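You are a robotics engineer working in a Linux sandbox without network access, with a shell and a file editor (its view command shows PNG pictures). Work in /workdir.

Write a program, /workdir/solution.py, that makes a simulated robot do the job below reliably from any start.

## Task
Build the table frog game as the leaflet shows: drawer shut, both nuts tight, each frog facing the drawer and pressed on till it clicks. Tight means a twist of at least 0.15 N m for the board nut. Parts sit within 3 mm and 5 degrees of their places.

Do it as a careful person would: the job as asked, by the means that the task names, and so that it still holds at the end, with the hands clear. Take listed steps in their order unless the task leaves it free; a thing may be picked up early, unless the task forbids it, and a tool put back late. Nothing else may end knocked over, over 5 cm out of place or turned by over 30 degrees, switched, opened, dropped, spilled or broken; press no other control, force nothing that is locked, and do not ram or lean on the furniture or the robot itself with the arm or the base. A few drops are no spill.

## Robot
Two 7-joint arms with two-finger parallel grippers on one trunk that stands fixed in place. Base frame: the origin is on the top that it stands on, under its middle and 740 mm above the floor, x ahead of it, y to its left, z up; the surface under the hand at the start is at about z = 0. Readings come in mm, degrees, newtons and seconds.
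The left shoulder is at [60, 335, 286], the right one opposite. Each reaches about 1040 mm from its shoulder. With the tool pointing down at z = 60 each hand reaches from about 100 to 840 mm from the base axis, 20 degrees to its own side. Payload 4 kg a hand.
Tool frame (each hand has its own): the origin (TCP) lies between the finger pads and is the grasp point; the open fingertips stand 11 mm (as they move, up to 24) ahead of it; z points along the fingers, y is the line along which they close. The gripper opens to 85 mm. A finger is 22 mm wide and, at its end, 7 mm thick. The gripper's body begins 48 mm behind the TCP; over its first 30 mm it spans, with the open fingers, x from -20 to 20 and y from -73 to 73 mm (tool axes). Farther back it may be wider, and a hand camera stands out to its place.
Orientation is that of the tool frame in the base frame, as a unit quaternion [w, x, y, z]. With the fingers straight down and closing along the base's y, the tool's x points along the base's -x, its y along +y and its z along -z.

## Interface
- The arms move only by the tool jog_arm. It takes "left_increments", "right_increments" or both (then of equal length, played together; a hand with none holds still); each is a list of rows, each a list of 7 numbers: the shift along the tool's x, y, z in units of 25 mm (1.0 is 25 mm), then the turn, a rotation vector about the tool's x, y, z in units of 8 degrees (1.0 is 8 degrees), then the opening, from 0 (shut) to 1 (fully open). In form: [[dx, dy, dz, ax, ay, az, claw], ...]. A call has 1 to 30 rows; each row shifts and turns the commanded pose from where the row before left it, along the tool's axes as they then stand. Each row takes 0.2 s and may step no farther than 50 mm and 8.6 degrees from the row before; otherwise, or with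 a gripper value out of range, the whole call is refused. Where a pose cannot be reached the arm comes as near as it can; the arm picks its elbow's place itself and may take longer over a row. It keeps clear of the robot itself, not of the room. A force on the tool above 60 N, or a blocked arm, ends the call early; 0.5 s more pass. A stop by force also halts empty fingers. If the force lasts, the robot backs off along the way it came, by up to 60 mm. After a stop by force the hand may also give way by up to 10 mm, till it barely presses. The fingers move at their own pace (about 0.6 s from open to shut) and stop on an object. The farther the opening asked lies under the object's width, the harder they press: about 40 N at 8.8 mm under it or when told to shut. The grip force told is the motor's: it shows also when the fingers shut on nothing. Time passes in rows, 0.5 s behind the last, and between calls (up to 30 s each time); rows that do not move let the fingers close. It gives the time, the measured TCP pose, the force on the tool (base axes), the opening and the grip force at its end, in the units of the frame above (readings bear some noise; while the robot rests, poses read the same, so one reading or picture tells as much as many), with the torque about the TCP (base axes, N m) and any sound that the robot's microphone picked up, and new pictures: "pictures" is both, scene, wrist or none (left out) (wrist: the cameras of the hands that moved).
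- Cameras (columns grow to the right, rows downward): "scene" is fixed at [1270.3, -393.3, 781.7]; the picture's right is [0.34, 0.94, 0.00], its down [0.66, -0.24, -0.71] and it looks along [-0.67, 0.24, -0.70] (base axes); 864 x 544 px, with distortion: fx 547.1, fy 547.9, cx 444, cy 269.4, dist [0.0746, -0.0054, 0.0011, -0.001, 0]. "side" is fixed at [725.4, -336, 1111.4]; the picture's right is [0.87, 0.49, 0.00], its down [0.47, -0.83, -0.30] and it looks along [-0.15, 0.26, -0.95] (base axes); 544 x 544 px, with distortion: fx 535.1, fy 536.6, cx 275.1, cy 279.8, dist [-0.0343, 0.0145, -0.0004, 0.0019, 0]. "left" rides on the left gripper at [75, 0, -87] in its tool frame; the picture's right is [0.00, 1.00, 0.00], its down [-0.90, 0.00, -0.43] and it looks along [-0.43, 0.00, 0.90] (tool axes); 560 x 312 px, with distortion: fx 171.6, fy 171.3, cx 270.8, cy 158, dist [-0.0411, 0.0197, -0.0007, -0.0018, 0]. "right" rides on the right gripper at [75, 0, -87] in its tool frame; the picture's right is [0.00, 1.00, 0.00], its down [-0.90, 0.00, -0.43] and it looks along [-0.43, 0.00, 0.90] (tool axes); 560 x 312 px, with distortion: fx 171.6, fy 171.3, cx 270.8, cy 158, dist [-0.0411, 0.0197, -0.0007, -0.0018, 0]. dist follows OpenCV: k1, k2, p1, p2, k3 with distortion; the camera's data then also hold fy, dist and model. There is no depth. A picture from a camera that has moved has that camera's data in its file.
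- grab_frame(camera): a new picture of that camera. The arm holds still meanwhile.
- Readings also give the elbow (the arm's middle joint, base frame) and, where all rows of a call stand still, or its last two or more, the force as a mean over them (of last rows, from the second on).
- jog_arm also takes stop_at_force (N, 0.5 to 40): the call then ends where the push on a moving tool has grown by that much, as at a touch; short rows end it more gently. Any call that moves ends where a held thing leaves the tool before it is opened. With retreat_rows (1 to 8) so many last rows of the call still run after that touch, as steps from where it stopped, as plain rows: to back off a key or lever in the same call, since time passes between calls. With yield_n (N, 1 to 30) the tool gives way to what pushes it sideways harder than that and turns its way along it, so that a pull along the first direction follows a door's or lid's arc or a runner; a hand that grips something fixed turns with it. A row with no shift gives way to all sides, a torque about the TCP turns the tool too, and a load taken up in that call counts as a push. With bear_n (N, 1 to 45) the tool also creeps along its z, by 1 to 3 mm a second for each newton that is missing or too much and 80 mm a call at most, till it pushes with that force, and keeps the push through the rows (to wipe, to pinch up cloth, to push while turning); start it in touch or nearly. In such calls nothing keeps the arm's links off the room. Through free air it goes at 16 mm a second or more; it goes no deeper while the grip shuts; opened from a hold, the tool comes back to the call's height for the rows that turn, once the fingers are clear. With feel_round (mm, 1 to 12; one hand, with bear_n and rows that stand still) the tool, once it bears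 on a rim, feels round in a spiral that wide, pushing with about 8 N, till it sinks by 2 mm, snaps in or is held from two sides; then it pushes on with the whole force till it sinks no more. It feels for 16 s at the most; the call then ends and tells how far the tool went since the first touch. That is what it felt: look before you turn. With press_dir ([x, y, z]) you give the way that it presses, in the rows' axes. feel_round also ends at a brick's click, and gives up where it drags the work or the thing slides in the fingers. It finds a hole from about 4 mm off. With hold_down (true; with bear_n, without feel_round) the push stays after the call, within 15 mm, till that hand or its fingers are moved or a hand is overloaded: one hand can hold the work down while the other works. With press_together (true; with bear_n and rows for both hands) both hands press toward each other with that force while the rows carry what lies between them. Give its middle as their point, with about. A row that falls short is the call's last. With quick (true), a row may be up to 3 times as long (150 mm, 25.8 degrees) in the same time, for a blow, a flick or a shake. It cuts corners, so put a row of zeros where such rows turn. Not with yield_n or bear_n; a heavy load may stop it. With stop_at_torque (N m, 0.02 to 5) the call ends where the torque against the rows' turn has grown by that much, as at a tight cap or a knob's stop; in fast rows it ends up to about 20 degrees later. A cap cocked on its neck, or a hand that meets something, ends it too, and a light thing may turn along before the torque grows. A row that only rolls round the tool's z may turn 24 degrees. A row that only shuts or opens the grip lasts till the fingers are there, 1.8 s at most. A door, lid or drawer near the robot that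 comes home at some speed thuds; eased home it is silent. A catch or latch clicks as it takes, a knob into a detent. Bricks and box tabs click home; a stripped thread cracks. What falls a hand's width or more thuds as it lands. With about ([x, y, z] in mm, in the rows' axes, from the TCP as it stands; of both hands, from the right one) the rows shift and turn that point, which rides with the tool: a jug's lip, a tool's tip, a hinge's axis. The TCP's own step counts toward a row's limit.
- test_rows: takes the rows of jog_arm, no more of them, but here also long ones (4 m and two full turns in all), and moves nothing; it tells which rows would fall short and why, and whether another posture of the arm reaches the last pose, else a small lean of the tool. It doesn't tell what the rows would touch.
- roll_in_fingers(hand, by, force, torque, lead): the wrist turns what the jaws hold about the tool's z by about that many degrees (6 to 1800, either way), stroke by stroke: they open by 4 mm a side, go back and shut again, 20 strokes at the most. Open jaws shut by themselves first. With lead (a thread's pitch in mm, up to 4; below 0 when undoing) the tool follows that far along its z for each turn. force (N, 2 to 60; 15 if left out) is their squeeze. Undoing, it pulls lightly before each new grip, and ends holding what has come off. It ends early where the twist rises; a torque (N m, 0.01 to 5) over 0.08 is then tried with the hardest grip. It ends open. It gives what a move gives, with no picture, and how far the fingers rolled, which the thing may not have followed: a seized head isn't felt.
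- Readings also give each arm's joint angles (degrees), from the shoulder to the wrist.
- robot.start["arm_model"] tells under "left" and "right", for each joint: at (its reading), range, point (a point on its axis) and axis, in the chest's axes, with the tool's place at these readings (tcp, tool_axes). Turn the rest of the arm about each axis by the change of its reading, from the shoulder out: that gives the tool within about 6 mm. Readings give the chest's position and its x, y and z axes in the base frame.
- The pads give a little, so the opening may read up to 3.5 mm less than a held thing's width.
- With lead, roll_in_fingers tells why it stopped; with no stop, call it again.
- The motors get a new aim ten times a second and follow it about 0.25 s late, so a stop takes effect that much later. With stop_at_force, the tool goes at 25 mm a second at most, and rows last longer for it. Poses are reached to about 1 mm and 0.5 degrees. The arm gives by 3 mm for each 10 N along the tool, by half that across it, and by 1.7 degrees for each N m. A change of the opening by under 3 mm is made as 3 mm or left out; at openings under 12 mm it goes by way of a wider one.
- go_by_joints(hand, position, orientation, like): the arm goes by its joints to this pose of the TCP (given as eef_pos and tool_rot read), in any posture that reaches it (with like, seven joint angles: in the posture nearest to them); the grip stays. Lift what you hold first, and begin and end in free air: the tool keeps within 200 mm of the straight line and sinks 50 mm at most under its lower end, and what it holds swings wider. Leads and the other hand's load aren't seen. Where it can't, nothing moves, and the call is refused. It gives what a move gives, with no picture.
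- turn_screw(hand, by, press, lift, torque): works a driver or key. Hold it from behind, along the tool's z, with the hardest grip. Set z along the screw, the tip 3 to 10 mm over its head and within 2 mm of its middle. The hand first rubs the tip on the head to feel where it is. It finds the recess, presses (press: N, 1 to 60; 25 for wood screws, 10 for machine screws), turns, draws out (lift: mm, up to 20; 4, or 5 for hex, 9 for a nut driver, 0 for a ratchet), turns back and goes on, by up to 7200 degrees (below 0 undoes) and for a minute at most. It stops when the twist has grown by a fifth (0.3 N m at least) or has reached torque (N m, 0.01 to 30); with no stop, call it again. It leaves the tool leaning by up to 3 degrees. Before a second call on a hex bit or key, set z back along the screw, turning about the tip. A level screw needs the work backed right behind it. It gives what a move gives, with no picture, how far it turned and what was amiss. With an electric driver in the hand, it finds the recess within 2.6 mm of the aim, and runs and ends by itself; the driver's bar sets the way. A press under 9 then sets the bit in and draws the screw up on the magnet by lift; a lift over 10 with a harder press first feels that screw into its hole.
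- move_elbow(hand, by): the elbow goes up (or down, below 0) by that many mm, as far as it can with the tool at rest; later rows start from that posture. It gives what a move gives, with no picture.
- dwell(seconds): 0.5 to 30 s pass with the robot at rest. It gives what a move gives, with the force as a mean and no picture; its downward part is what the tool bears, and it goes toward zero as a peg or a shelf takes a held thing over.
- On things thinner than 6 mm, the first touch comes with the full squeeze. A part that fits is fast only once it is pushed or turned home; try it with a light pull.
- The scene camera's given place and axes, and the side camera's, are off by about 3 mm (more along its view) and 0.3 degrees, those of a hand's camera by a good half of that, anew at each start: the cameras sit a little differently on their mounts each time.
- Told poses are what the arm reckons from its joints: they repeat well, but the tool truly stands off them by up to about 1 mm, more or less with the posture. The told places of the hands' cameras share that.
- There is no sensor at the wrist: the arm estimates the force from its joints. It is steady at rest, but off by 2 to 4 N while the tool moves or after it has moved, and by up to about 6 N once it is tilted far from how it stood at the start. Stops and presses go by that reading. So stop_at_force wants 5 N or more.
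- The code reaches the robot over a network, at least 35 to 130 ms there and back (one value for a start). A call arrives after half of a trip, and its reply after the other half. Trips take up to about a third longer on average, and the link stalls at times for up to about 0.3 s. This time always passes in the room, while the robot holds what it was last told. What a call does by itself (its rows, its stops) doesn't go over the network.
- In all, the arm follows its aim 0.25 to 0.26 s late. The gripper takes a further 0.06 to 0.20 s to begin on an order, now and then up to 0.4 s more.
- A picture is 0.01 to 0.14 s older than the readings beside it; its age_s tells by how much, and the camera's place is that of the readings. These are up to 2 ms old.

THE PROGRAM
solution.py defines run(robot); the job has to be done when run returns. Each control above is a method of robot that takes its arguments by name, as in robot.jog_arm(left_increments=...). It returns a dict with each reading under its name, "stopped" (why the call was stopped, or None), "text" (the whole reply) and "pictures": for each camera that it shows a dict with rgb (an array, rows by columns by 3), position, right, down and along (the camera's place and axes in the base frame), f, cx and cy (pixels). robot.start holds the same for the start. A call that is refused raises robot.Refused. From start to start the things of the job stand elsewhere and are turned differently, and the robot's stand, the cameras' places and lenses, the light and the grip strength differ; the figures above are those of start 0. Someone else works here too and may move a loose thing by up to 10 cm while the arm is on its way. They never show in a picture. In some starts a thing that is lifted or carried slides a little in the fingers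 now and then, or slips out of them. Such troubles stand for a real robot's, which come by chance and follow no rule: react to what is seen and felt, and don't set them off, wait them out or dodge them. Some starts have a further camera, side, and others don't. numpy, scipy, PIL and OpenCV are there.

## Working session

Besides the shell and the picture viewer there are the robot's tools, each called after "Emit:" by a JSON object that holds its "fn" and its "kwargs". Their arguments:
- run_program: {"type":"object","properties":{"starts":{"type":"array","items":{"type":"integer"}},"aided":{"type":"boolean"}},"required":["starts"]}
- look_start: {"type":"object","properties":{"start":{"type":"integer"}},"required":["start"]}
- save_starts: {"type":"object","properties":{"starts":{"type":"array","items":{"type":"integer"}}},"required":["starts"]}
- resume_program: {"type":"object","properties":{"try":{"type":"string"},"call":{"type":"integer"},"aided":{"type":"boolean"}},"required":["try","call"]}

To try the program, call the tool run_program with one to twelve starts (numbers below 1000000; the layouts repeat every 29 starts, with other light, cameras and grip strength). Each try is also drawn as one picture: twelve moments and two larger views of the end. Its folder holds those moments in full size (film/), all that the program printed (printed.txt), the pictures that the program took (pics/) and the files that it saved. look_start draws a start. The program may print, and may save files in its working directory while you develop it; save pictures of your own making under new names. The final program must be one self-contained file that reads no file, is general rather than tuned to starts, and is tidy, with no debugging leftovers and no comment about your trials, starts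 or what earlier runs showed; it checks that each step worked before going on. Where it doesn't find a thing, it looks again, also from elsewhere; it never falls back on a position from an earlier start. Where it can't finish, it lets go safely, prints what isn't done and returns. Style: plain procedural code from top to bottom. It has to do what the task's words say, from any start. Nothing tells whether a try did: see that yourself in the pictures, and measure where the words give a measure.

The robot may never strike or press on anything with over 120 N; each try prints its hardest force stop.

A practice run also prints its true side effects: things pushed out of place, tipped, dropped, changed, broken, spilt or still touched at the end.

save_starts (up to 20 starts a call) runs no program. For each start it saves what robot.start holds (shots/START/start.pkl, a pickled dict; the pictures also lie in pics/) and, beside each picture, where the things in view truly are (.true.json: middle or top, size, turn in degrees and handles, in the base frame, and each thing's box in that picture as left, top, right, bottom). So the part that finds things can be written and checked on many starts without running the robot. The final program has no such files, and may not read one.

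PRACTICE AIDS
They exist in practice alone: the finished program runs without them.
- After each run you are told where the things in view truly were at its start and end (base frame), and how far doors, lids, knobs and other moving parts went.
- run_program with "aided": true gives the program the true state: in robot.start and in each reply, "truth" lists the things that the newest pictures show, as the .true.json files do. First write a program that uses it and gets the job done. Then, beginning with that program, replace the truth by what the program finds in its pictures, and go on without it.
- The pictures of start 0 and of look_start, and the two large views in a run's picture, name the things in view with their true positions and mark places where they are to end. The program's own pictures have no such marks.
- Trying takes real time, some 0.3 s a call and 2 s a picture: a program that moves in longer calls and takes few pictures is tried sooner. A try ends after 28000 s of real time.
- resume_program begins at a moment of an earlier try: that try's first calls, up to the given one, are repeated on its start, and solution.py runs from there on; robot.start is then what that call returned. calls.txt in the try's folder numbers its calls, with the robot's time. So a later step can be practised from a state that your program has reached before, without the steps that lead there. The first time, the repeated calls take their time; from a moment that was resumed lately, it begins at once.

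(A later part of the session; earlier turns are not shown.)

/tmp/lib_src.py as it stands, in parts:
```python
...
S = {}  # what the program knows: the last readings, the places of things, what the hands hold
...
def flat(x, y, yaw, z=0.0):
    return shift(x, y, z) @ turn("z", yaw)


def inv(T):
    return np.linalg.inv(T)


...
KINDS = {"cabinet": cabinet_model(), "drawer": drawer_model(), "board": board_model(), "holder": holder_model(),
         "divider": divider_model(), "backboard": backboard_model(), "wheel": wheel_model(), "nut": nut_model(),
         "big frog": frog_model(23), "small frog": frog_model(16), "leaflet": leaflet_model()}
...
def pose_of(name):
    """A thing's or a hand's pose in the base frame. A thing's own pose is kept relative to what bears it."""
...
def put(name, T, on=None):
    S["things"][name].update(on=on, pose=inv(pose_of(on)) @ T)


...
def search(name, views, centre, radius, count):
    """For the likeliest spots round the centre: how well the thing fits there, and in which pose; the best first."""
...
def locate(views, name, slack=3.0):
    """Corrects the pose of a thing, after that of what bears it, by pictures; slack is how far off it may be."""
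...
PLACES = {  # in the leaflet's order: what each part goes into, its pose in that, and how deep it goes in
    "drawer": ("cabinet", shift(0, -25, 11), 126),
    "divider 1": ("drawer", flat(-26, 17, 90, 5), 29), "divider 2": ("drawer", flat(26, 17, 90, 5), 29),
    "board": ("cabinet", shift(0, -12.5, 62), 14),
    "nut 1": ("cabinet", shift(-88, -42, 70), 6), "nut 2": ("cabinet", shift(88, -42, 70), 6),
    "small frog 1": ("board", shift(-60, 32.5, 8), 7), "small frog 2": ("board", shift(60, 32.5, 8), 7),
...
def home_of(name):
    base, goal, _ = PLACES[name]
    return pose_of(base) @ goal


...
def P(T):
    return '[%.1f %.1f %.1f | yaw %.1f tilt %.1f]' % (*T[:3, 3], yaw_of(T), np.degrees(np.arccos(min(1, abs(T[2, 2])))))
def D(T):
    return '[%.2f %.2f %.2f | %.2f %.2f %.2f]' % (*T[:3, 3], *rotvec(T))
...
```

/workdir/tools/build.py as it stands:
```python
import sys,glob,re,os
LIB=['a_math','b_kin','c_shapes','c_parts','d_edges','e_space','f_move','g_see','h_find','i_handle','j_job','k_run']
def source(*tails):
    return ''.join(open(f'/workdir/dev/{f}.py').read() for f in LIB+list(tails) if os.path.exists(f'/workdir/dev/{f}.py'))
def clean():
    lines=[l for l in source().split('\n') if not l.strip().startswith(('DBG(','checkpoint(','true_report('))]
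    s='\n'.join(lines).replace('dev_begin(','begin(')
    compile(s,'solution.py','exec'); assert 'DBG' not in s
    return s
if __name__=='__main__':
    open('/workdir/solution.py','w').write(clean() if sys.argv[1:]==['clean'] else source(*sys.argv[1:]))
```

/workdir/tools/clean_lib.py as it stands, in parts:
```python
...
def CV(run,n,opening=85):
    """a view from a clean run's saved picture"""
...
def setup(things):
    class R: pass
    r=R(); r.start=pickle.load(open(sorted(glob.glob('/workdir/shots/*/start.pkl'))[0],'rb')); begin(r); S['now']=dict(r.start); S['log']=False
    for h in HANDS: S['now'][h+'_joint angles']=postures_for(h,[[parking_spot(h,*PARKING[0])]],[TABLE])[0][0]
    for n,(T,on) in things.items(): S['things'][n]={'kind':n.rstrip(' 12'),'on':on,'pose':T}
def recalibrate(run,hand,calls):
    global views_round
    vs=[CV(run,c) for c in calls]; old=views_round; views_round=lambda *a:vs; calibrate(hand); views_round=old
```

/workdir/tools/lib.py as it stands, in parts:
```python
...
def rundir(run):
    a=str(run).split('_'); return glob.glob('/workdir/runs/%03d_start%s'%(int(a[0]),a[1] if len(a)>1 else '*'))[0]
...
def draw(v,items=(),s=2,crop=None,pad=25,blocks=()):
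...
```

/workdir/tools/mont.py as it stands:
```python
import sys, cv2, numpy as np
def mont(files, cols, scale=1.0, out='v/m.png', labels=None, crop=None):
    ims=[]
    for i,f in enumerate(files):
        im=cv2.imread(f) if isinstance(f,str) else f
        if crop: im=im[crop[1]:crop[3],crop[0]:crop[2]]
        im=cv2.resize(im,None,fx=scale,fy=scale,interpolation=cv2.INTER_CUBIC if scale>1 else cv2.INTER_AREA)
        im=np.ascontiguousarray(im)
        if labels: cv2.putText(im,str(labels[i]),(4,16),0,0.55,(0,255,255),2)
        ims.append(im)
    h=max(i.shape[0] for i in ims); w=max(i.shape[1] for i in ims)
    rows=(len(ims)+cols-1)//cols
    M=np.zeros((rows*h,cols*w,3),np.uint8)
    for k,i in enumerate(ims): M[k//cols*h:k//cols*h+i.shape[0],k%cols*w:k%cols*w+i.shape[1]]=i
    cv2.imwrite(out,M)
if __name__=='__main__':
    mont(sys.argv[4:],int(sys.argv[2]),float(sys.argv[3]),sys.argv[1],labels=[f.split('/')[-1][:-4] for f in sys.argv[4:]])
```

```bash
cd /workdir && cat dev/f_move.py dev/g_see.py dev/x_dbg.py
```

```text
# ---------------------------------------------------------------- moving

class Trouble(Exception):
    """A step didn't go as it should; it is tried anew."""


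class NoWay(Trouble):
    """An arm doesn't get to where it is to go."""


class Stuck(Exception):
    """The job can't go on."""


def call(control, **arguments):
    """Makes a call that moves the robot, keeps its readings and tells why it stopped, if it did."""
    try:
        S["now"] = getattr(S["robot"], control)(**arguments)
    except S["robot"].Refused as refusal:
        return f"refused: {refusal}"
    S["clicks"] += any(word in str(S["now"].get("heard")) for word in ("snap", "click"))
    for hand in HANDS:
        name = held_by(hand)
        slipped = f"{hand} hand): the held thing left" in str(S["now"]["stopped"])
        if name and (slipped or opening_of(hand) < 0.3 * S["things"][name]["grip"]["width"]):
            put(name, pose_of(name))
            S["things"][name]["dropped"] = True
            S["lost"] |= {name} | {n for n in ("cabinet", "holder") if gap(pose_of(n), pose_of(name))[0] < 190}
            raise Trouble(f"the {name} slipped out of the fingers")
    return S["now"]["stopped"]


def play(hand, poses, **limits):
    """Leads the tool through the poses, a row for each."""
    steps = [inv(a) @ b for a, b in zip([tool(hand), *poses], poses)]
    rows = [[*step[:3, 3] / 25, *rotvec(step) / 8, S["claw"][hand] / 85] for step in steps]
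    return call("jog_arm", **{hand + "_increments": np.array(rows).tolist()}, **limits)


def glide(hand, *targets, pace=20.0, **limits):
    """Leads the tool along straight lines through the targets, by at most pace (mm) a row."""
    poses = [tool(hand)]
    for target in targets:
        start = poses[-1]
        far, angle = gap(start, target)
        count = int(max(far / pace, angle / 5)) + 1
        poses += [blend(start, target, (i + 1) / count) for i in range(count)]
    for first in range(1, len(poses), 30):
        stopped = play(hand, poses[first:first + 30], **limits)
        if stopped:
            return stopped
    return None


def set_claw(hand, opening):
    S["claw"][hand] = float(np.clip(opening, 0, 85))
    play(hand, [tool(hand)])


def bear(hand, way, force, rows=2, move=np.eye(4), **limits):
    """Lets the tool creep along a way (base frame) until it pushes with this force, and keep it through a move."""
    poses = [blend(tool(hand), move @ tool(hand), (i + 1) / rows) for i in range(rows)]
    return play(hand, poses, bear_n=force, press_dir=(way @ tool(hand)[:3, :3]).tolist(), **limits)


def move_joints(hand, T, **posture):
    x, y, z, w = Rotation.from_matrix(T[:3, :3]).as_quat()
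    return call("go_by_joints", hand=hand, position=T[:3, 3].tolist(), orientation=[w, x, y, z], **posture)


def swing(hand, goal, depth=0):
    """Goes by the joints, in pieces whose tool path stays near a straight line; tells whether the posture was kept."""
    start = joints(hand)
    T = forward(hand, np.linspace(start, goal, 13))[2]
    straight = np.linspace(T[0, :3, 3], T[-1, :3, 3], 13)
    bowed = np.linalg.norm(T[:, :3, 3] - straight, axis=1).max() > 140 or T[:, 2, 3].min() < T[[0, -1], 2, 3].min() - 30
    stopped = "refused" if bowed and depth < 3 else move_joints(hand, T[-1], like=goal.tolist())
    if stopped and stopped.startswith("refused"):
        if depth < 4:
            return swing(hand, (start + goal) / 2, depth + 1) and swing(hand, goal, depth + 1)
        stopped = glide(hand, *T[4::4], stop_at_force=12)
    if stopped and "held thing left" not in stopped:
        raise Trouble(stopped)
    return not stopped and np.abs(joints(hand) - goal).max() < 6


def back_out(hand, least):
    """Draws a hand that has less room than this along the straight line on which it gets clear best."""
    still = thing_blocks(hand) + robot_blocks(hand) + [TABLE]
    moving = hand_blocks(opening_of(hand)) + blocks_on(hand)
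    if clearance(tool(hand), moving, still)[0] < least:
        ways = np.concatenate([sign * T[:3, :3].T for T in (tool(hand), pose_of("cabinet")) for sign in SIDES])
        poses = np.array([shift(*far * way) @ tool(hand) for way in ways for far in range(0, 131, 10)])
        Q, arrived = follow(hand, np.tile(joints(hand), (len(poses), 1)), poses, 8)
        rooms = np.where(arrived & (joint_room(hand, Q) > 0), clearance(poses, moving, still), -50)
        rooms = rooms.reshape(len(ways), -1)
        gains = rooms + 10 * np.minimum.accumulate(np.minimum(rooms - rooms[:, :1], 0), 1) - np.arange(rooms.shape[1])
        DBG('  back out', rooms[0, 0], np.unravel_index(gains.argmax(), gains.shape), gains.max())
        glide(hand, poses[gains.argmax()], pace=5, stop_at_force=12)


def travel(hand, goal):
    """Brings the arm into the goal posture, clear of everything; where it takes another posture, it plans anew."""
    way = [goal]
    for _ in range(4):
        points, _, poses = forward(hand, [joints(hand), goal])
        at_pose = np.all(np.less(gap(*poses), (4, 2)))
        in_posture = np.linalg.norm(points[0] - points[1], axis=1).max() < 40 and np.abs(joints(hand) - goal).max() < 45
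        if at_pose and in_posture:
            return
        back_out(hand, 4 if way else 20)
        way = route(hand, goal)
        DBG('  no way', joints(hand), goal) if way is None else None
        for posture in way or []:
            if not swing(hand, posture):
                DBG('  off the way', joints(hand), goal)
                break
    if np.any(np.greater(gap(*forward(hand, [joints(hand), goal])[2]), (4, 2))):
        raise NoWay(f"no free way for the {hand} arm")


def reach(hand, poses, more=()):
    """The best posture for each of these tool poses and its cost, which is infinite where the hand has no room."""
    still = thing_blocks(*HANDS) + parked_blocks(hand) + [S["ground"], *more]
    room = clearance(poses, hand_blocks(opening_of(hand)) + blocks_on(hand), still + [column(hand)])
    Q, cost = postures_for(hand, np.array(poses)[:, None], still)
    return Q, cost + np.where(room > 20, 0, np.inf)


def go_to(hand, poses, more=()):
    """Goes to the first of the tool poses that has room and can be reached; tells whether there was one."""
    Q, cost = reach(hand, poses, more)
    choices = [i for i in np.argsort(cost + 3 * np.arange(len(poses)))[:2] if np.isfinite(cost[i])]
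    for i in choices[:-1]:
        with suppress(NoWay):
            travel(hand, Q[i])
            return True
    if choices:
        travel(hand, Q[choices[-1]])
    return bool(choices)


def park(hand, insist=True):
    """Takes an arm out of the other's way; a load stays over the table. An arm that has been watching goes first."""
    watcher, S["watcher"] = S["watcher"], None
    if watcher == other(hand):
        park(watcher, False)
    spots = [parking_spot(hand, *place) for place in (PARKING_LOADED if held_by(hand) else PARKING)]
    try:
        if min(gap(tool(hand), spot)[0] for spot in spots) > 30:
            go_to(hand, spots)
    except NoWay:
        if not insist:
            raise
        with suppress(NoWay):
            park(other(hand), False)
        if tool(hand)[2, 3] > 400 and not held_by(hand):
            move_joints(hand, spots[0])
        park(hand, False)


# ---------------------------------------------------------------- looking

MOUNT = np.array([[0, -0.9023, -0.4311, 75], [1, 0, 0, 0], [0, -0.4311, 0.9023, -87], [0, 0, 0, 1]])


def make_view(camera, picture):
    """A picture with its camera's pose and lens, and the parts of the robot that hide things in it."""
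    pose = shift(*picture["position"])
    axes = np.column_stack([picture["right"], picture["down"], picture["along"]])
    pose[:3, :3] = Rotation.from_matrix(axes).as_matrix()
    lens = [[picture["f"], 0, picture["cx"]], [0, picture.get("fy", picture["f"]), picture["cy"]], [0, 0, 1]]
    view = {"camera": camera, "rgb": picture["rgb"], "soft": cv2.GaussianBlur(np.float32(picture["rgb"]), (0, 0), 0.6),
            "K": np.array(lens), "dist": np.array(picture.get("dist", np.zeros(5)), float), "pose": pose,
            "screens": POST + [column(hand) for hand in HANDS]}
    if camera in HANDS:
        view["tool"] = pose @ inv(MOUNT)
        view["pose"] = pose @ S["mount"][camera]
        view["screens"] += placed(view["tool"], hand_blocks(opening_of(camera))[:11])
        S["bias"][camera] = view["tool"][:3, 3] - S["now"][camera + "_eef_pos"]
    view["screens"] += [b for hand in HANDS if hand != camera for b in arm_blocks(hand, joints(hand))]
    return view


def look(camera):
    return make_view(camera, S["robot"].grab_frame(camera=camera)["pictures"][camera])


def aimed(point, distance, yaw, lean=0.0):
    """The tool pose, turned by yaw and leaning toward its camera, from which that looks at a point so far off."""
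    R = turn("z", yaw) @ DOWN @ turn("y", lean)
    return shift(*point) @ R @ shift(*-distance * MOUNT[:3, 2] - MOUNT[:3, 3])


def begin(robot):
    """Sets up what the program knows before it has looked at anything."""
    chest = np.array(robot.start["chest position"])
    S.update(robot=robot, now=robot.start, things={}, failures={}, lost=set(), fast=set(), clicks=0, bother=25)
    S.update(watcher=None, ground=TABLE, arm={}, parked={}, bias={}, mount={}, claw={})
    for hand in HANDS:
        S["arm"][hand] = read_arm(robot.start["arm_model"][hand], chest)
        S["bias"][hand], S["mount"][hand], S["claw"][hand] = np.zeros(3), np.eye(4), 85.0
        Q, _ = postures_for(hand, [[parking_spot(hand, *PARKING[0])]], [TABLE])
        S["parked"][hand] = arm_blocks(hand, Q[0])[:2]


def overview(aside=0):
    """Pictures of the whole table from both hands, turned by aside degrees, and from the fixed cameras."""
    views = []
    for hand, side in zip(HANDS, (1, -1)):
        park(other(hand))
        for x, y, distance, yaw, lean in ((780, 60, 500, -15, 40), (450, 130, 450, 0, 25), (90, 170, 450, 20, 0)):
            poses = [aimed((x, y * side, 0), distance + more, 180 + (yaw + aside) * side, lean) for more in (0, 40, 80)]
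            with suppress(NoWay):
                if go_to(hand, poses):
                    views.append(look(hand))
    park("right")
    return views + [look(camera) for camera in S["robot"].start["pictures"] if camera not in HANDS]


def views_round(point, count, distance, hand=None):
    """Pictures of a point from several sides, taken by this hand or else by a free one that can get there."""
    rings = ((0, 10, 0), (0, -10, 0), (70, 10, 20), (70, -10, 20), (40, 40, 70), (90, 65, 90))  # farther by, lean, cost
    poses = np.array([aimed(point, distance + more, yaw, lean) for more, lean, _ in rings for yaw in range(0, 360, 30)])
    screens = POST + [b for b in thing_blocks(*HANDS) if b[0][2, 3] > 60]
    blind = np.array([hidden(eye, point + np.array([[0, 0, 10.0]]), screens, 20)[0]
                      for eye in (poses @ MOUNT)[:, :3, 3]])
    cost = 60 * blind + np.repeat([extra for _, _, extra in rings], 12)
    if hand is None:
        hand = min(HANDS, key=lambda h: (bool(held_by(h)), np.sort(reach(h, poses)[1] + cost)[:8].clip(0, 250).sum()))
    park(other(hand))
    if not held_by(hand) and S["claw"][hand] < 85 and clearance(tool(hand), hand_blocks(85), thing_blocks())[0] > 3:
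        set_claw(hand, 85)
    Q, effort = reach(hand, poses)
    cost, views = cost + effort, []
    while len(views) < count and np.isfinite(cost.min()):
        i = np.argmin(cost + 0.1 * np.abs(Q - joints(hand)).max(1))
        with suppress(NoWay):
            if route(hand, Q[i]) is not None:
                travel(hand, Q[i])
                views.append(look(hand))
                cost += 120 * np.exp(-np.array([gap(poses[i], T)[1] / 70 for T in poses]) ** 2)
        cost[i] = np.inf
    return views


import pickle, time, sys, os
np.set_printoptions(precision=2, suppress=True, linewidth=170)
def P(T):
    return '[%.1f %.1f %.1f | yaw %.1f tilt %.1f]' % (*T[:3, 3], yaw_of(T), np.degrees(np.arccos(min(1, abs(T[2, 2])))))
def D(T):
    return '[%.2f %.2f %.2f | %.2f %.2f %.2f]' % (*T[:3, 3], *rotvec(T))
def DBG(*a):
    line = '%6.1f c%d ' % (S['now'].get('t', 0), S.get('calls', 0)) + ' '.join(str(x) for x in a)
    if S.get('log'): open('log.txt', 'a').write(line + '\n')
    else: print(line)
TRUE_KIND = {'frog game cabinet': 'cabinet', 'lane drawer': 'drawer', 'lane divider': 'divider', 'painted backboard': 'backboard', 'hole board': 'board', 'mill wheel': 'wheel', 'board nut': 'nut', 'big brass frog': 'big frog', 'small brass frog': 'small frog', 'leaflet': 'leaflet', 'board holder': 'holder'}
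def things_from_truth(truth):
    S['things'] = {}
    count = {}
    for t in truth:
        k = TRUE_KIND[t['name']]; count[k] = count.get(k, 0) + 1
        name = k + ' %d' % count[k] if k in ('divider', 'nut', 'small frog') else k
        T = flat(*t['centre'][:2], t['yaw'], 10 if k in ('divider', 'backboard') else 0)
        S['things'][name] = {'kind': k, 'on': None, 'pose': T, 'true': t}
    if 'holder' not in S['things']:
        S['things']['holder'] = {'kind': 'holder', 'on': None, 'pose': pose_of('backboard') @ shift(0, -50, -10)}
CENTRE = {'cabinet': (0, 0, 40), 'backboard': (0, 0, 64), 'divider': (0, 0, 15.5), 'drawer': (0, 0, 19), 'board': (0, 0, 18.5), 'wheel': (0, 0, 12.7), 'nut': (0, 0, 6.5), 'big frog': (0, -1.7, 28), 'small frog': (0, -1.2, 21.5), 'holder': (0, 0, 11)}
def ERR(name, T):
    kind = S['things'][name]['kind']; c = apply(T, CENTRE.get(kind, (0, 0, 0)))
    ts = [t for t in S.get('truth', []) if TRUE_KIND.get(t['name']) == kind]
    if not ts: return ''
    t = min(ts, key=lambda t: np.linalg.norm(c - t['centre']))
    e = c - t['centre']; dy = (yaw_of(T) - t['yaw'] + KINDS[kind]['symmetry'] / 2) % KINDS[kind]['symmetry'] - KINDS[kind]['symmetry'] / 2
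    dt = np.degrees(np.arccos(np.clip(T[2, 2], -1, 1))) - t['tilt']
    return 'ERR%s %.1f %.1f %.1f y%.1f t%.1f' % ('!' if np.abs(e).max() > 2.5 or (kind not in ('nut',) and t['tilt'] < 20 and abs(dy) > 3) else '', *e, dy, dt)
def save_view(name, view):
    pickle.dump({k: v for k, v in view.items() if k != 'soft'}, open(name + '.pkl', 'wb'))
class Spy:
    """counts calls and logs stops"""
    def __init__(self, robot): self.robot = robot; self.Refused = robot.Refused; self.start = robot.start
    def __getattr__(self, name):
        def f(**k):
            S['calls'] = S.get('calls', 0) + 1
            try: r = getattr(self.robot, name)(**k)
            except self.Refused as e:
                S['calls'] -= 1; DBG('    REFUSED', name, e, {a: np.round(b, 1) for a, b in k.items() if 'increments' not in a and a != 'hand'}, 'from', joints(k['hand']) if 'hand' in k else ''); raise
            if r.get('truth'): S['truth'] = r['truth']
            extra = [l for l in r.get('text', '').split('\n') if l and not l.startswith(('left_', 'right_', 't:', 'chest', 'stops so far')) and 'joints allow' not in l] if name != 'grab_frame' else []
            if r.get('stopped') or extra: DBG('    <%s>' % name, {a: b for a, b in k.items() if 'increments' not in a and a not in ('position', 'orientation', 'like')}, ' / '.join(extra).replace('the force on the tool changed by as much as was asked', 'touch').replace("; the commanded pose now lies on the row's line, as far along as the tool got", '')[:600])
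            return r
        return f
_look = look
def look(camera):
    v = _look(camera)
    S['pics'] = S.get('pics', 0) + 1
    if S.get('log'):
        w = {k: x for k, x in v.items() if k not in ('soft',)}; w['things'] = {n: dict(t) for n, t in S['things'].items()}; w['poses'] = {n: pose_of(n) for n in S['things']}; w['S'] = {k: x for k, x in S.items() if k not in ('robot', 'now', 'ground')}; w['now'] = {k: x for k, x in S['now'].items() if k not in ('pictures', 'truth', 'arm_model')}
        pickle.dump(w, open('v%04d.pkl' % S['calls'], 'wb'))
    return v
def checkpoint(name):
    pickle.dump({k: v for k, v in S.items() if k not in ('robot', 'now', 'ground')}, open('ck_%s.pkl' % name.replace(' ', '_'), 'wb'))
    DBG('== checkpoint', name, 'cpu %.0f' % time.process_time(), 'pics', S.get('pics'))
def dev_begin(robot, ck=None):
    if ck:
        d = pickle.load(open(ck, 'rb')); S.update(d.get('S', d)); S.update(robot=Spy(robot), now=robot.start, ground=TABLE)
        robot.start.setdefault('pictures', {}); robot.start['pictures'] = dict.fromkeys(['scene'])
    else: begin(Spy(robot))
    S['log'] = True


def true_report():
    truth = {}
    for camera in ('scene', 'side', 'left', 'right'):
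        try: r = S['robot'].robot.grab_frame(camera=camera)
        except Exception as e: continue
        for t in r.get('truth') or []: truth[t['name'], tuple(t['centre'])] = t
    pickle.dump(list(truth.values()), open('truth_end.pkl', 'wb'))
```

```bash
cd /workdir && cat tools/lib.py; ls runs | tail -15; d=$(ls -d runs/*31*58* | head -1); echo $d; ls $d; cat $d/printed.txt; grep -n "" $d/calls.txt | cut -c1-150 | awk 'NR>380' | grep -v "go_by_joints" | tail -230
```

```text
import sys,pickle,glob,os,json
sys.path.insert(0,'/workdir/tools')
from mont import mont
import build as builder
exec(compile(builder.source('x_dbg'),'/tmp/lib_src.py','exec')); open('/tmp/lib_src.py','w').write(builder.source('x_dbg'))
class Fake:
    class Refused(Exception): pass
def true_things(s):
    out={}
    for f in sorted(glob.glob(f'/workdir/shots/{s}/pics/*.true.json')):
        for t in json.load(open(f))['things']: out[(t['name'],tuple(t['centre']))]=t
    return list(out.values())
def load_start(s):
    r=Fake(); r.start=pickle.load(open(f'/workdir/shots/{s}/start.pkl','rb')); begin(r); things_from_truth(true_things(s)); return r
def rundir(run):
    a=str(run).split('_'); return glob.glob('/workdir/runs/%03d_start%s'%(int(a[0]),a[1] if len(a)>1 else '*'))[0]
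def V(run,n):
    v=pickle.load(open(rundir(run)+f'/{n}.pkl','rb')); v['soft']=cv2.GaussianBlur(np.float32(v['rgb']),(0,0),0.6); return v
def names(run,pre): return [os.path.basename(f)[:-4] for f in sorted(glob.glob(rundir(run)+f'/{pre}*.pkl'))]
def draw(v,items=(),s=2,crop=None,pad=25,blocks=()):
    im=cv2.resize(v['rgb'][...,::-1],None,fx=s,fy=s,interpolation=cv2.INTER_CUBIC); allp=[]
    for it in items:
        part,T=it[:2]
        p,a=visible_outline(v,part,T,it[2] if len(it)>2 else ())
        if not len(p): continue
        uv=project(v,apply(T,p))[0]; allp.append(uv)
        for q in uv: cv2.circle(im,(int((q[0]+.5)*s*16-8),int((q[1]+.5)*s*16-8)),14,(255,0,255),-1,cv2.LINE_AA,4)
    for fr,hf,r in blocks:
        hf=hf+r; o=cage(-hf[0],hf[0],-hf[1],hf[1],-hf[2],hf[2],1.5); uv,d=project(v,apply(fr,o[:,:3]))
        for q in uv[d>10]: cv2.circle(im,(int((q[0]+.5)*s),int((q[1]+.5)*s)),0,(0,255,0),-1)
    if isinstance(crop,str) and allp:
        a=np.vstack(allp); crop=[*np.maximum(a.min(0)-pad,0).astype(int),*(a.max(0)+pad).astype(int)]
    if crop is not None and not isinstance(crop,str): im=im[int(max(0,crop[1])*s):int(crop[3]*s),int(max(0,crop[0])*s):int(crop[2]*s)]
    return im

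def restore(run,c):
    have=[int(n[1:]) for n in names(run,'v0')+names(run,'v1')]; c=max(h for h in have if h<=c)
    v=V(run,'v%04d'%c); S.update(v['S']); S['ground']=TABLE; S['log']=False
    if 'now' in v: S['now']=v['now']; return v
    S['now']={'t':0}
    for h in HANDS:
        side=1 if h=='left' else -1; T=v['tool'] if h==v['camera'] else flat(300, 450 * side, 180 + 30 * side, 430) @ DOWN
        x,y,z,w=Rotation.from_matrix(T[:3,:3]).as_quat()
        S['now'].update({h+'_eef_pos':T[:3,3]-S['bias'][h],h+'_tool_rot':[w,x,y,z],h+'_gripper_width':S['things'][held_by(h)]['grip']['width'] if held_by(h) else 85, h+'_joint angles':np.zeros(7)})
        if held_by(h): q=follow(h,S['things'][held_by(h)]['grip']['take'],T,10)[0][0]
        else: q=postures_for(h,[[T]],[TABLE])[0][0]
        S['now'][h+'_joint angles']=q
    return v
_restore=restore
def restore(run,c):
    v=_restore(run,c); S.setdefault('watcher',None)
    if 'parked' not in S: S['parked']={h:arm_blocks(h, postures_for(h, [[parking_spot(h,*PARKING[0])]], [TABLE])[0][0])[:2] for h in HANDS}
    return v
030_start54
030_start55
031_start56
031_start57
031_start58
031_start59
031_start60
031_start61
031_start62
031_start63
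031_start64
031_start65
031_start66
031_start67
032_start60
runs/031_start58
calls.txt
film
film.png
pics
printed.txt
solution.py
the small frog 1 slipped out of the fingers
the drawer slipped out of the fingers
the small frog 2 isn't where it was
the backboard lies otherwise than it seemed
The game is built.
418:418 1328.8 s grab_frame
420:420 1337.7 s grab_frame
421:421 1339.8 s jog_arm
422:422 1341.6 s jog_arm
423:423 1342.8 s jog_arm
424:424 1344.3 s jog_arm
425:425 1344.4 s grab_frame
428:428 1357.5 s grab_frame
430:430 1363.9 s grab_frame
432:432 1371.4 s jog_arm
435:435 1376.6 s grab_frame
436:436 1378.8 s jog_arm
437:437 1380.5 s jog_arm
438:438 1381.3 s jog_arm
439:439 1382.3 s jog_arm
440:440 1383.9 s jog_arm
441:441 1385.3 s jog_arm
442:442 1385.3 s grab_frame
445:445 1394.4 s grab_frame
446:446 1397.2 s jog_arm
447:447 1397.3 s grab_frame
448:448 1398.4 s jog_arm
449:449 1399.6 s jog_arm
450:450 1399.7 s grab_frame
451:451 1401.2 s jog_arm
452:452 1402.8 s jog_arm
453:453 1402.9 s grab_frame
457:457 1413.5 s grab_frame
459:459 1421.7 s grab_frame
462:462 1431.1 s jog_arm
464:464 1439.3 s jog_arm
465:465 1440.5 s jog_arm
466:466 1441.3 s jog_arm
467:467 1443.5 s jog_arm
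468:468 1445.7 s jog_arm
469:469 1447.0 s jog_arm
470:470 1448.7 s jog_arm
474:474 1458.5 s grab_frame
476:476 1466.7 s grab_frame
479:479 1476.1 s jog_arm
481:481 1484.8 s jog_arm
482:482 1485.9 s jog_arm
483:483 1487.0 s jog_arm
484:484 1488.2 s jog_arm
485:485 1489.7 s jog_arm
489:489 1499.7 s grab_frame
491:491 1507.9 s grab_frame
494:494 1517.3 s jog_arm
496:496 1526.0 s jog_arm
497:497 1527.1 s jog_arm
498:498 1528.1 s jog_arm
499:499 1529.1 s jog_arm
500:500 1530.6 s jog_arm
504:504 1540.7 s grab_frame
506:506 1549.0 s grab_frame
509:509 1558.3 s jog_arm
511:511 1567.0 s jog_arm
512:512 1568.2 s jog_arm
513:513 1569.2 s jog_arm
514:514 1570.2 s jog_arm
515:515 1571.7 s jog_arm
519:519 1583.1 s grab_frame
521:521 1591.3 s grab_frame
524:524 1600.7 s jog_arm
526:526 1609.3 s jog_arm
527:527 1610.5 s jog_arm
528:528 1611.6 s jog_arm
529:529 1612.8 s jog_arm
530:530 1614.4 s jog_arm
534:534 1624.4 s grab_frame
536:536 1632.7 s grab_frame
539:539 1641.8 s jog_arm
541:541 1650.4 s jog_arm
542:542 1651.5 s jog_arm
543:543 1652.5 s jog_arm
544:544 1653.5 s jog_arm
545:545 1655.0 s jog_arm
549:549 1665.9 s grab_frame
551:551 1674.1 s grab_frame
554:554 1684.3 s jog_arm
556:556 1692.9 s jog_arm
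557:557 1694.1 s jog_arm
558:558 1695.1 s jog_arm
559:559 1696.1 s jog_arm
560:560 1697.7 s jog_arm
564:564 1708.4 s grab_frame
566:566 1717.4 s grab_frame
569:569 1726.7 s jog_arm
571:571 1735.4 s jog_arm
572:572 1736.6 s jog_arm
573:573 1737.6 s jog_arm
574:574 1738.6 s jog_arm
575:575 1740.2 s jog_arm
579:579 1750.1 s grab_frame
581:581 1758.3 s grab_frame
584:584 1767.7 s jog_arm
586:586 1776.3 s jog_arm
587:587 1777.3 s jog_arm
588:588 1778.2 s jog_arm
589:589 1779.4 s jog_arm
590:590 1781.0 s jog_arm
594:594 1791.1 s grab_frame
596:596 1799.4 s grab_frame
599:599 1810.8 s jog_arm
601:601 1819.6 s jog_arm
602:602 1820.8 s jog_arm
603:603 1821.9 s jog_arm
604:604 1823.1 s jog_arm
605:605 1824.7 s jog_arm
609:609 1834.8 s grab_frame
611:611 1843.0 s grab_frame
614:614 1852.2 s jog_arm
616:616 1860.9 s jog_arm
617:617 1862.0 s jog_arm
618:618 1863.0 s jog_arm
619:619 1864.0 s jog_arm
620:620 1865.6 s jog_arm
624:624 1875.7 s grab_frame
626:626 1884.0 s grab_frame
629:629 1893.3 s jog_arm
631:631 1902.0 s jog_arm
632:632 1903.2 s jog_arm
633:633 1904.2 s jog_arm
634:634 1905.2 s jog_arm
635:635 1906.9 s jog_arm
639:639 1917.1 s grab_frame
641:641 1925.3 s grab_frame
644:644 1934.6 s jog_arm
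646:646 1943.2 s jog_arm
647:647 1944.4 s jog_arm
648:648 1945.5 s jog_arm
649:649 1946.7 s jog_arm
650:650 1948.3 s jog_arm
654:654 1958.0 s grab_frame
656:656 1966.2 s grab_frame
659:659 1977.8 s jog_arm
662:662 1983.7 s grab_frame
663:663 1986.4 s jog_arm
664:664 1988.4 s jog_arm
665:665 1989.4 s jog_arm
666:666 1991.1 s jog_arm
667:667 1992.7 s jog_arm
668:668 1994.0 s jog_arm
669:669 1994.1 s grab_frame
672:672 2001.4 s grab_frame
673:673 2003.2 s jog_arm
674:674 2005.0 s jog_arm
675:675 2006.0 s jog_arm
676:676 2007.7 s jog_arm
677:677 2007.8 s grab_frame
678:678 2010.1 s jog_arm
681:681 2019.8 s grab_frame
682:682 2022.2 s jog_arm
683:683 2024.2 s jog_arm
684:684 2025.0 s jog_arm
685:685 2026.7 s jog_arm
686:686 2028.3 s jog_arm
687:687 2029.7 s jog_arm
688:688 2029.7 s grab_frame
691:691 2037.6 s grab_frame
692:692 2040.5 s jog_arm
693:693 2040.5 s grab_frame
694:694 2041.6 s jog_arm
695:695 2042.8 s jog_arm
696:696 2057.9 s jog_arm
697:697 2057.9 s grab_frame
698:698 2059.1 s jog_arm
699:699 2060.7 s jog_arm
700:700 2060.8 s grab_frame
704:704 2071.3 s grab_frame
706:706 2079.4 s grab_frame
709:709 2089.5 s jog_arm
711:711 2097.9 s jog_arm
712:712 2099.6 s jog_arm
713:713 2100.4 s jog_arm
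714:714 2102.6 s jog_arm
715:715 2104.8 s jog_arm
716:716 2106.9 s jog_arm
717:717 2108.3 s jog_arm
718:718 2109.9 s jog_arm
722:722 2120.5 s grab_frame
724:724 2128.7 s grab_frame
725:725 2130.9 s jog_arm
728:728 2140.8 s grab_frame
729:729 2143.1 s jog_arm
730:730 2145.1 s jog_arm
731:731 2145.8 s jog_arm
732:732 2147.6 s jog_arm
733:733 2149.9 s jog_arm
734:734 2151.3 s jog_arm
735:735 2151.3 s grab_frame
738:738 2161.2 s grab_frame
739:739 2165.6 s jog_arm
740:740 2165.7 s grab_frame
741:741 2167.1 s jog_arm
742:742 2168.7 s jog_arm
743:743 2168.8 s grab_frame
744:744 2170.5 s jog_arm
745:745 2172.1 s jog_arm
746:746 2172.1 s grab_frame
748:748 2182.8 s jog_arm
750:750 2191.2 s grab_frame
751:751 2193.1 s jog_arm
754:754 2198.0 s grab_frame
755:755 2199.7 s jog_arm
756:756 2201.5 s jog_arm
757:757 2202.3 s jog_arm
758:758 2203.4 s jog_arm
759:759 2205.4 s jog_arm
760:760 2206.8 s jog_arm
761:761 2206.9 s grab_frame
766:766 2229.2 s jog_arm
768:768 2235.8 s grab_frame
769:769 2235.9 s grab_frame
770:770 2241.3 s jog_arm
771:771 2241.4 s grab_frame
772:772 2241.6 s grab_frame
773:773 2243.9 s jog_arm
774:774 2246.1 s jog_arm
775:775 2246.2 s grab_frame
776:776 2246.3 s grab_frame
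777:777 2248.1 s jog_arm
778:778 2249.7 s jog_arm
779:779 2249.8 s grab_frame
780:780 2249.9 s grab_frame
782:782 2260.9 s jog_arm
785:785 2265.5 s grab_frame
787:787 2271.5 s grab_frame
790:790 2280.8 s grab_frame
793:793 2291.7 s grab_frame
```

```bash
cd /workdir && ls runs/031_start58/pics | head -60 | tr '\n' ' '; echo; ls runs/031_start58/pics | grep png | sed -n '100,260p' | tr '\n' ' '; sed -n 1,60p runs/031_start58/calls.txt | grep grab | tr '\n' ';'; ls runs/031_start58/film
```

```text
000_left.json 000_left.png 000_right.json 000_right.png 000_scene.json 000_scene.png 000_side.json 000_side.png 007_left.json 007_left.png 009_left.json 009_left.png 011_left.json 011_left.png 015_right.json 015_right.png 018_right.json 018_right.png 020_right.json 020_right.png 023_scene.json 023_scene.png 024_side.json 024_side.png 027_right.json 027_right.png 030_right.json 030_right.png 033_right.json 033_right.png 036_right.json 036_right.png 040_left.json 040_left.png 043_left.json 043_left.png 046_left.json 046_left.png 049_left.json 049_left.png 053_right.json 053_right.png 056_right.json 056_right.png 059_right.json 059_right.png 062_right.json 062_right.png 065_right.json 065_right.png 067_right.json 067_right.png 072_left.json 072_left.png 075_left.json 075_left.png 077_left.json 077_left.png 080_left.json 080_left.png 
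333_right.png 335_right.png 338_right.png 341_right.png 345_left.png 353_left.png 355_left.png 357_left.png 360_left.png 372_left.png 374_left.png 377_left.png 384_left.png 386_left.png 388_left.png 391_left.png 402_left.png 406_left.png 410_left.png 417_left.png 420_left.png 422_left.png 425_left.png 428_left.png 433_right.png 435_right.png 452_right.png 454_right.png 460_left.png 467_left.png 470_left.png 475_left.png 478_right.png 480_right.png 485_left.png 492_left.png 495_left.png 497_left.png 500_left.png 503_left.png 508_right.png 510_right.png 525_right.png 527_right.png 541_right.png 543_right.png 556_right.png 558_right.png 572_right.png 574_right.png 587_right.png 589_right.png 603_right.png 605_right.png 618_right.png 620_right.png 634_right.png 636_right.png 649_right.png 651_right.png 665_right.png 667_right.png 680_right.png 682_right.png 695_right.png 697_right.png 711_right.png 713_right.png 719_left.png 726_left.png 729_left.png 734_left.png 738_left.png 745_left.png 749_left.png 751_left.png 755_left.png 758_left.png 762_right.png 764_right.png 780_right.png 782_right.png 786_right.png 794_right.png 797_right.png 799_right.png 802_right.png 805_right.png 809_left.png 813_left.png 820_left.png 828_left.png 829_right.png 831_left.png 832_right.png 835_left.png 836_right.png 839_left.png 840_right.png 846_left.png 848_left.png 851_left.png 854_left.png 5 18.9 s grab_frame;7 21.5 s grab_frame;9 23.6 s grab_frame;12 31.3 s grab_frame;14 33.9 s grab_frame;16 36.0 s grab_frame;18 39.7 s grab_frame;19 39.8 s grab_frame;21 55.8 s grab_frame;23 63.7 s grab_frame;25 75.1 s grab_frame;27 83.3 s grab_frame;30 91.3 s grab_frame;32 99.1 s grab_frame;34 110.5 s grab_frame;36 117.4 s grab_frame;39 125.7 s grab_frame;41 133.5 s grab_frame;43 145.0 s grab_frame;45 153.7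 s grab_frame;47 169.1 s grab_frame;49 175.9 s grab_frame;53 200.7 s grab_frame;55 208.5 s grab_frame;57 212.5 s grab_frame;59 220.2 s grab_frame;00_0s.png
01_40s.png
02_117s.png
03_195s.png
04_333s.png
05_481s.png
06_735s.png
07_1136s.png
08_1409s.png
09_1647s.png
10_2038s.png
11_2303s.png
```

View /workdir/runs/031_start58/film.png

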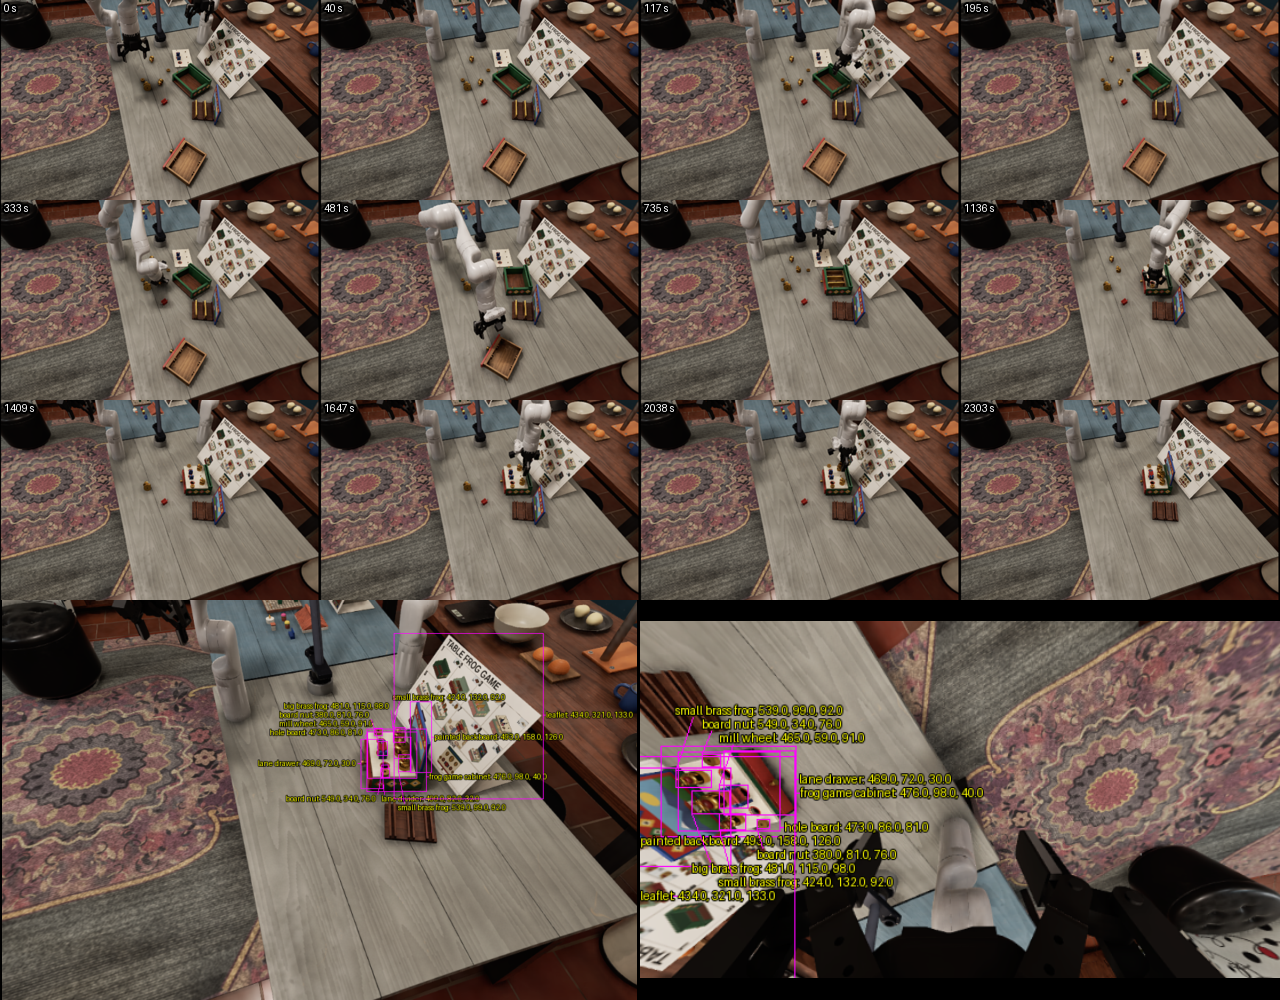

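```bash
cd /workdir && cat > /tmp/f1.py <<'E'
exec(open('/workdir/tools/clean_lib.py').read())
R='31_58'
pics=sorted(glob.glob(rundir(R)+'/pics/*.true.json')); print(len(pics))
setup({'cabinet':(flat(430,100,0),None)})
vs=[CV(R,c) for c in (27,30,33,36)]
r=search('cabinet',vs,np.array([430,100,0.]),200,3); print([(m,P(T)) for m,T,s in r])
put('cabinet',r[0][1])
recalibrate(R,'right',[27,30,33,36]); recalibrate(R,'left',[40,43,46,49])
put('cabinet',flat(476,98,-16))
for n in ('drawer','board','nut 1','nut 2','small frog 1','small frog 2'): S['things'][n]={'kind':n.rstrip(' 12'),'on':PLACES[n][0],'pose':PLACES[n][1]}
pickle.dump({k:v for k,v in S.items() if k not in('robot',)},open('/tmp/f1.pkl','wb'))
prs=[(478,480),(508,510),(525,527),(541,543),(556,558),(572,574),(587,589),(603,605),(618,620),(634,636),(649,651),(665,667),(680,682),(695,697),(711,713),(846,848,851,854)]
ims=[]
import io,contextlib
for pr in prs:
    vs=[CV(R,c) for c in pr]
    out=[]
    for n in ('small frog 1','small frog 2'):
        f=io.StringIO()
        with contextlib.redirect_stdout(f):
            for k in range(2):
                try: locate(vs,n)
                except Trouble as t: print(t)
        out.append(D(inv(home_of(n))@pose_of(n))+' '+f.getvalue().strip().split('\n')[-1].split(n)[-1][:6])
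    print(pr,P(pose_of('cabinet')),*out)
    ims.append(draw(vs[0],[(KINDS['small frog'],pose_of('small frog 2'))],4,'auto',15))
mont(ims,6,1)
E
time python3 /tmp/f1.py; cat tools/mont.py
```

```text
0
[(np.float64(0.9038757231640328), '[470.0 62.5 -2.4 | yaw 19.2 tilt 0.2]'), (np.float64(0.8875739262132029), '[470.1 62.7 -2.2 | yaw 19.2 tilt 0.2]')]
   0.0 c0   mount right [0.43 -0.37 -0.71 | -0.19 0.06 0.03] [470.1 62.3 -2.4 | yaw 19.1 tilt 0.2] 0.83
   0.0 c0   mount left [0.12 0.00 3.06 | -0.09 0.18 0.10] [469.3 62.4 -2.4 | yaw 18.9 tilt 0.2] 0.89
(478, 480) [475.0 97.3 -1.3 | yaw -16.2 tilt 0.1] [-0.00 0.00 0.00 | -0.00 -0.00 0.00]  isn't [0.00 0.00 0.00 | 0.00 0.00 -0.00]  isn't
(508, 510) [475.2 96.7 -1.3 | yaw -16.0 tilt 0.1] [0.15 0.76 0.31 | 0.42 -0.19 -1.93]  0.77  [-0.09 0.98 1.25 | 0.22 0.16 1.86]  0.64 
(525, 527) [475.3 96.3 -1.4 | yaw -16.0 tilt 0.2] [-0.41 1.06 -0.12 | 0.57 -0.68 -1.31]  0.74  [-0.49 1.12 -0.09 | 0.84 0.56 -6.14]  0.69 
(541, 543) [475.3 96.6 -1.6 | yaw -16.0 tilt 0.2] [-0.76 1.42 0.08 | 0.76 -0.54 -2.93]  0.73  [0.00 1.52 0.21 | 1.43 -0.46 -6.36]  0.68 
(556, 558) [475.4 96.4 -1.0 | yaw -16.0 tilt 0.1] [-0.11 0.75 -0.10 | -0.02 -0.60 -3.72]  0.76  [-0.22 1.38 -0.21 | 1.26 0.10 -7.07]  0.69 
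(572, 574) [475.3 96.4 -1.4 | yaw -16.0 tilt 0.1] [-0.39 0.76 -0.47 | -0.06 -0.62 -2.49]  0.78  [-0.32 1.21 -0.26 | 0.91 0.15 -6.04]  0.71 
(587, 589) [475.1 96.6 -1.4 | yaw -16.0 tilt 0.1] [-0.19 0.95 -0.51 | -0.05 -0.77 -3.36]  0.75  [-0.39 1.20 -0.53 | 0.51 0.36 -5.74]  0.72 
(603, 605) [475.3 96.2 -1.4 | yaw -15.9 tilt 0.2] [0.53 0.36 0.40 | 0.39 -0.66 -1.78]  0.78  [-0.32 0.71 0.48 | 0.91 0.35 -6.05]  0.69 
(618, 620) [475.2 96.6 -1.5 | yaw -15.9 tilt 0.1] [-0.02 0.87 0.34 | 1.05 -0.67 -0.66]  0.76  [-0.32 0.87 0.56 | 0.97 0.04 -5.91]  0.68 
(634, 636) [475.1 96.6 -1.5 | yaw -15.9 tilt 0.1] [-0.23 0.78 -0.08 | 0.14 -0.63 -2.40]  0.77  [-0.13 1.02 -0.00 | 0.48 -0.21 -5.41]  0.67 
(649, 651) [475.0 96.7 -1.5 | yaw -15.9 tilt 0.1] [-0.31 0.96 0.75 | 1.16 -0.33 -1.58]  0.68  [-0.01 1.03 0.67 | 1.32 -0.37 -4.47]  0.70 
(665, 667) [475.1 96.6 -1.4 | yaw -16.0 tilt 0.1] [-0.23 0.88 0.25 | 0.88 -0.38 -1.33]  0.74  [-0.13 1.31 0.02 | 1.37 -0.10 -6.14]  0.70 
(680, 682) [475.0 96.6 -1.5 | yaw -16.0 tilt 0.1] [-0.42 0.86 -0.42 | 0.05 -0.47 -2.58]  0.78  [-0.24 1.15 -0.18 | 0.82 0.06 -6.62]  0.65 
(695, 697) [475.0 96.4 -1.5 | yaw -15.9 tilt 0.1] [-0.57 1.11 -0.55 | 0.51 -0.81 -1.01]  0.77  [-0.36 1.34 -0.33 | 0.57 -0.09 -5.74]  0.70 
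(711, 713) [475.0 96.6 -1.4 | yaw -16.0 tilt 0.1] [-0.22 0.88 -0.16 | 0.36 -0.65 -1.27]  0.76  [-0.28 1.02 -0.38 | 0.35 0.45 -4.11]  0.66 
(846, 848, 851, 854) [474.5 97.3 -1.3 | yaw -15.9 tilt 0.2] [-0.12 -0.19 -0.29 | -0.89 0.07 0.22]  0.69  [-0.14 0.59 -0.22 | -0.45 0.50 -2.49]  0.65 
import sys, cv2, numpy as np
def mont(files, cols, scale=1.0, out='v/m.png', labels=None, crop=None):
    ims=[]
    for i,f in enumerate(files):
        im=cv2.imread(f) if isinstance(f,str) else f
        if crop: im=im[crop[1]:crop[3],crop[0]:crop[2]]
        im=cv2.resize(im,None,fx=scale,fy=scale,interpolation=cv2.INTER_CUBIC if scale>1 else cv2.INTER_AREA)
        im=np.ascontiguousarray(im)
        if labels: cv2.putText(im,str(labels[i]),(4,16),0,0.55,(0,255,255),2)
        ims.append(im)
    h=max(i.shape[0] for i in ims); w=max(i.shape[1] for i in ims)
    rows=(len(ims)+cols-1)//cols
    M=np.zeros((rows*h,cols*w,3),np.uint8)
    for k,i in enumerate(ims): M[k//cols*h:k//cols*h+i.shape[0],k%cols*w:k%cols*w+i.shape[1]]=i
    cv2.imwrite(out,M)
if __name__=='__main__':
    mont(sys.argv[4:],int(sys.argv[2]),float(sys.argv[3]),sys.argv[1],labels=[f.split('/')[-1][:-4] for f in sys.argv[4:]])
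real	1m18.981s
user	1m18.645s
sys	0m1.885s
```

View /workdir/v/m.png

```text
read_image /workdir/v/m.png failed: ret.returncode=1, ret.stderr=b'convert: the picture is 13440x3744 pixels; each side may be at most 4096\n'
```

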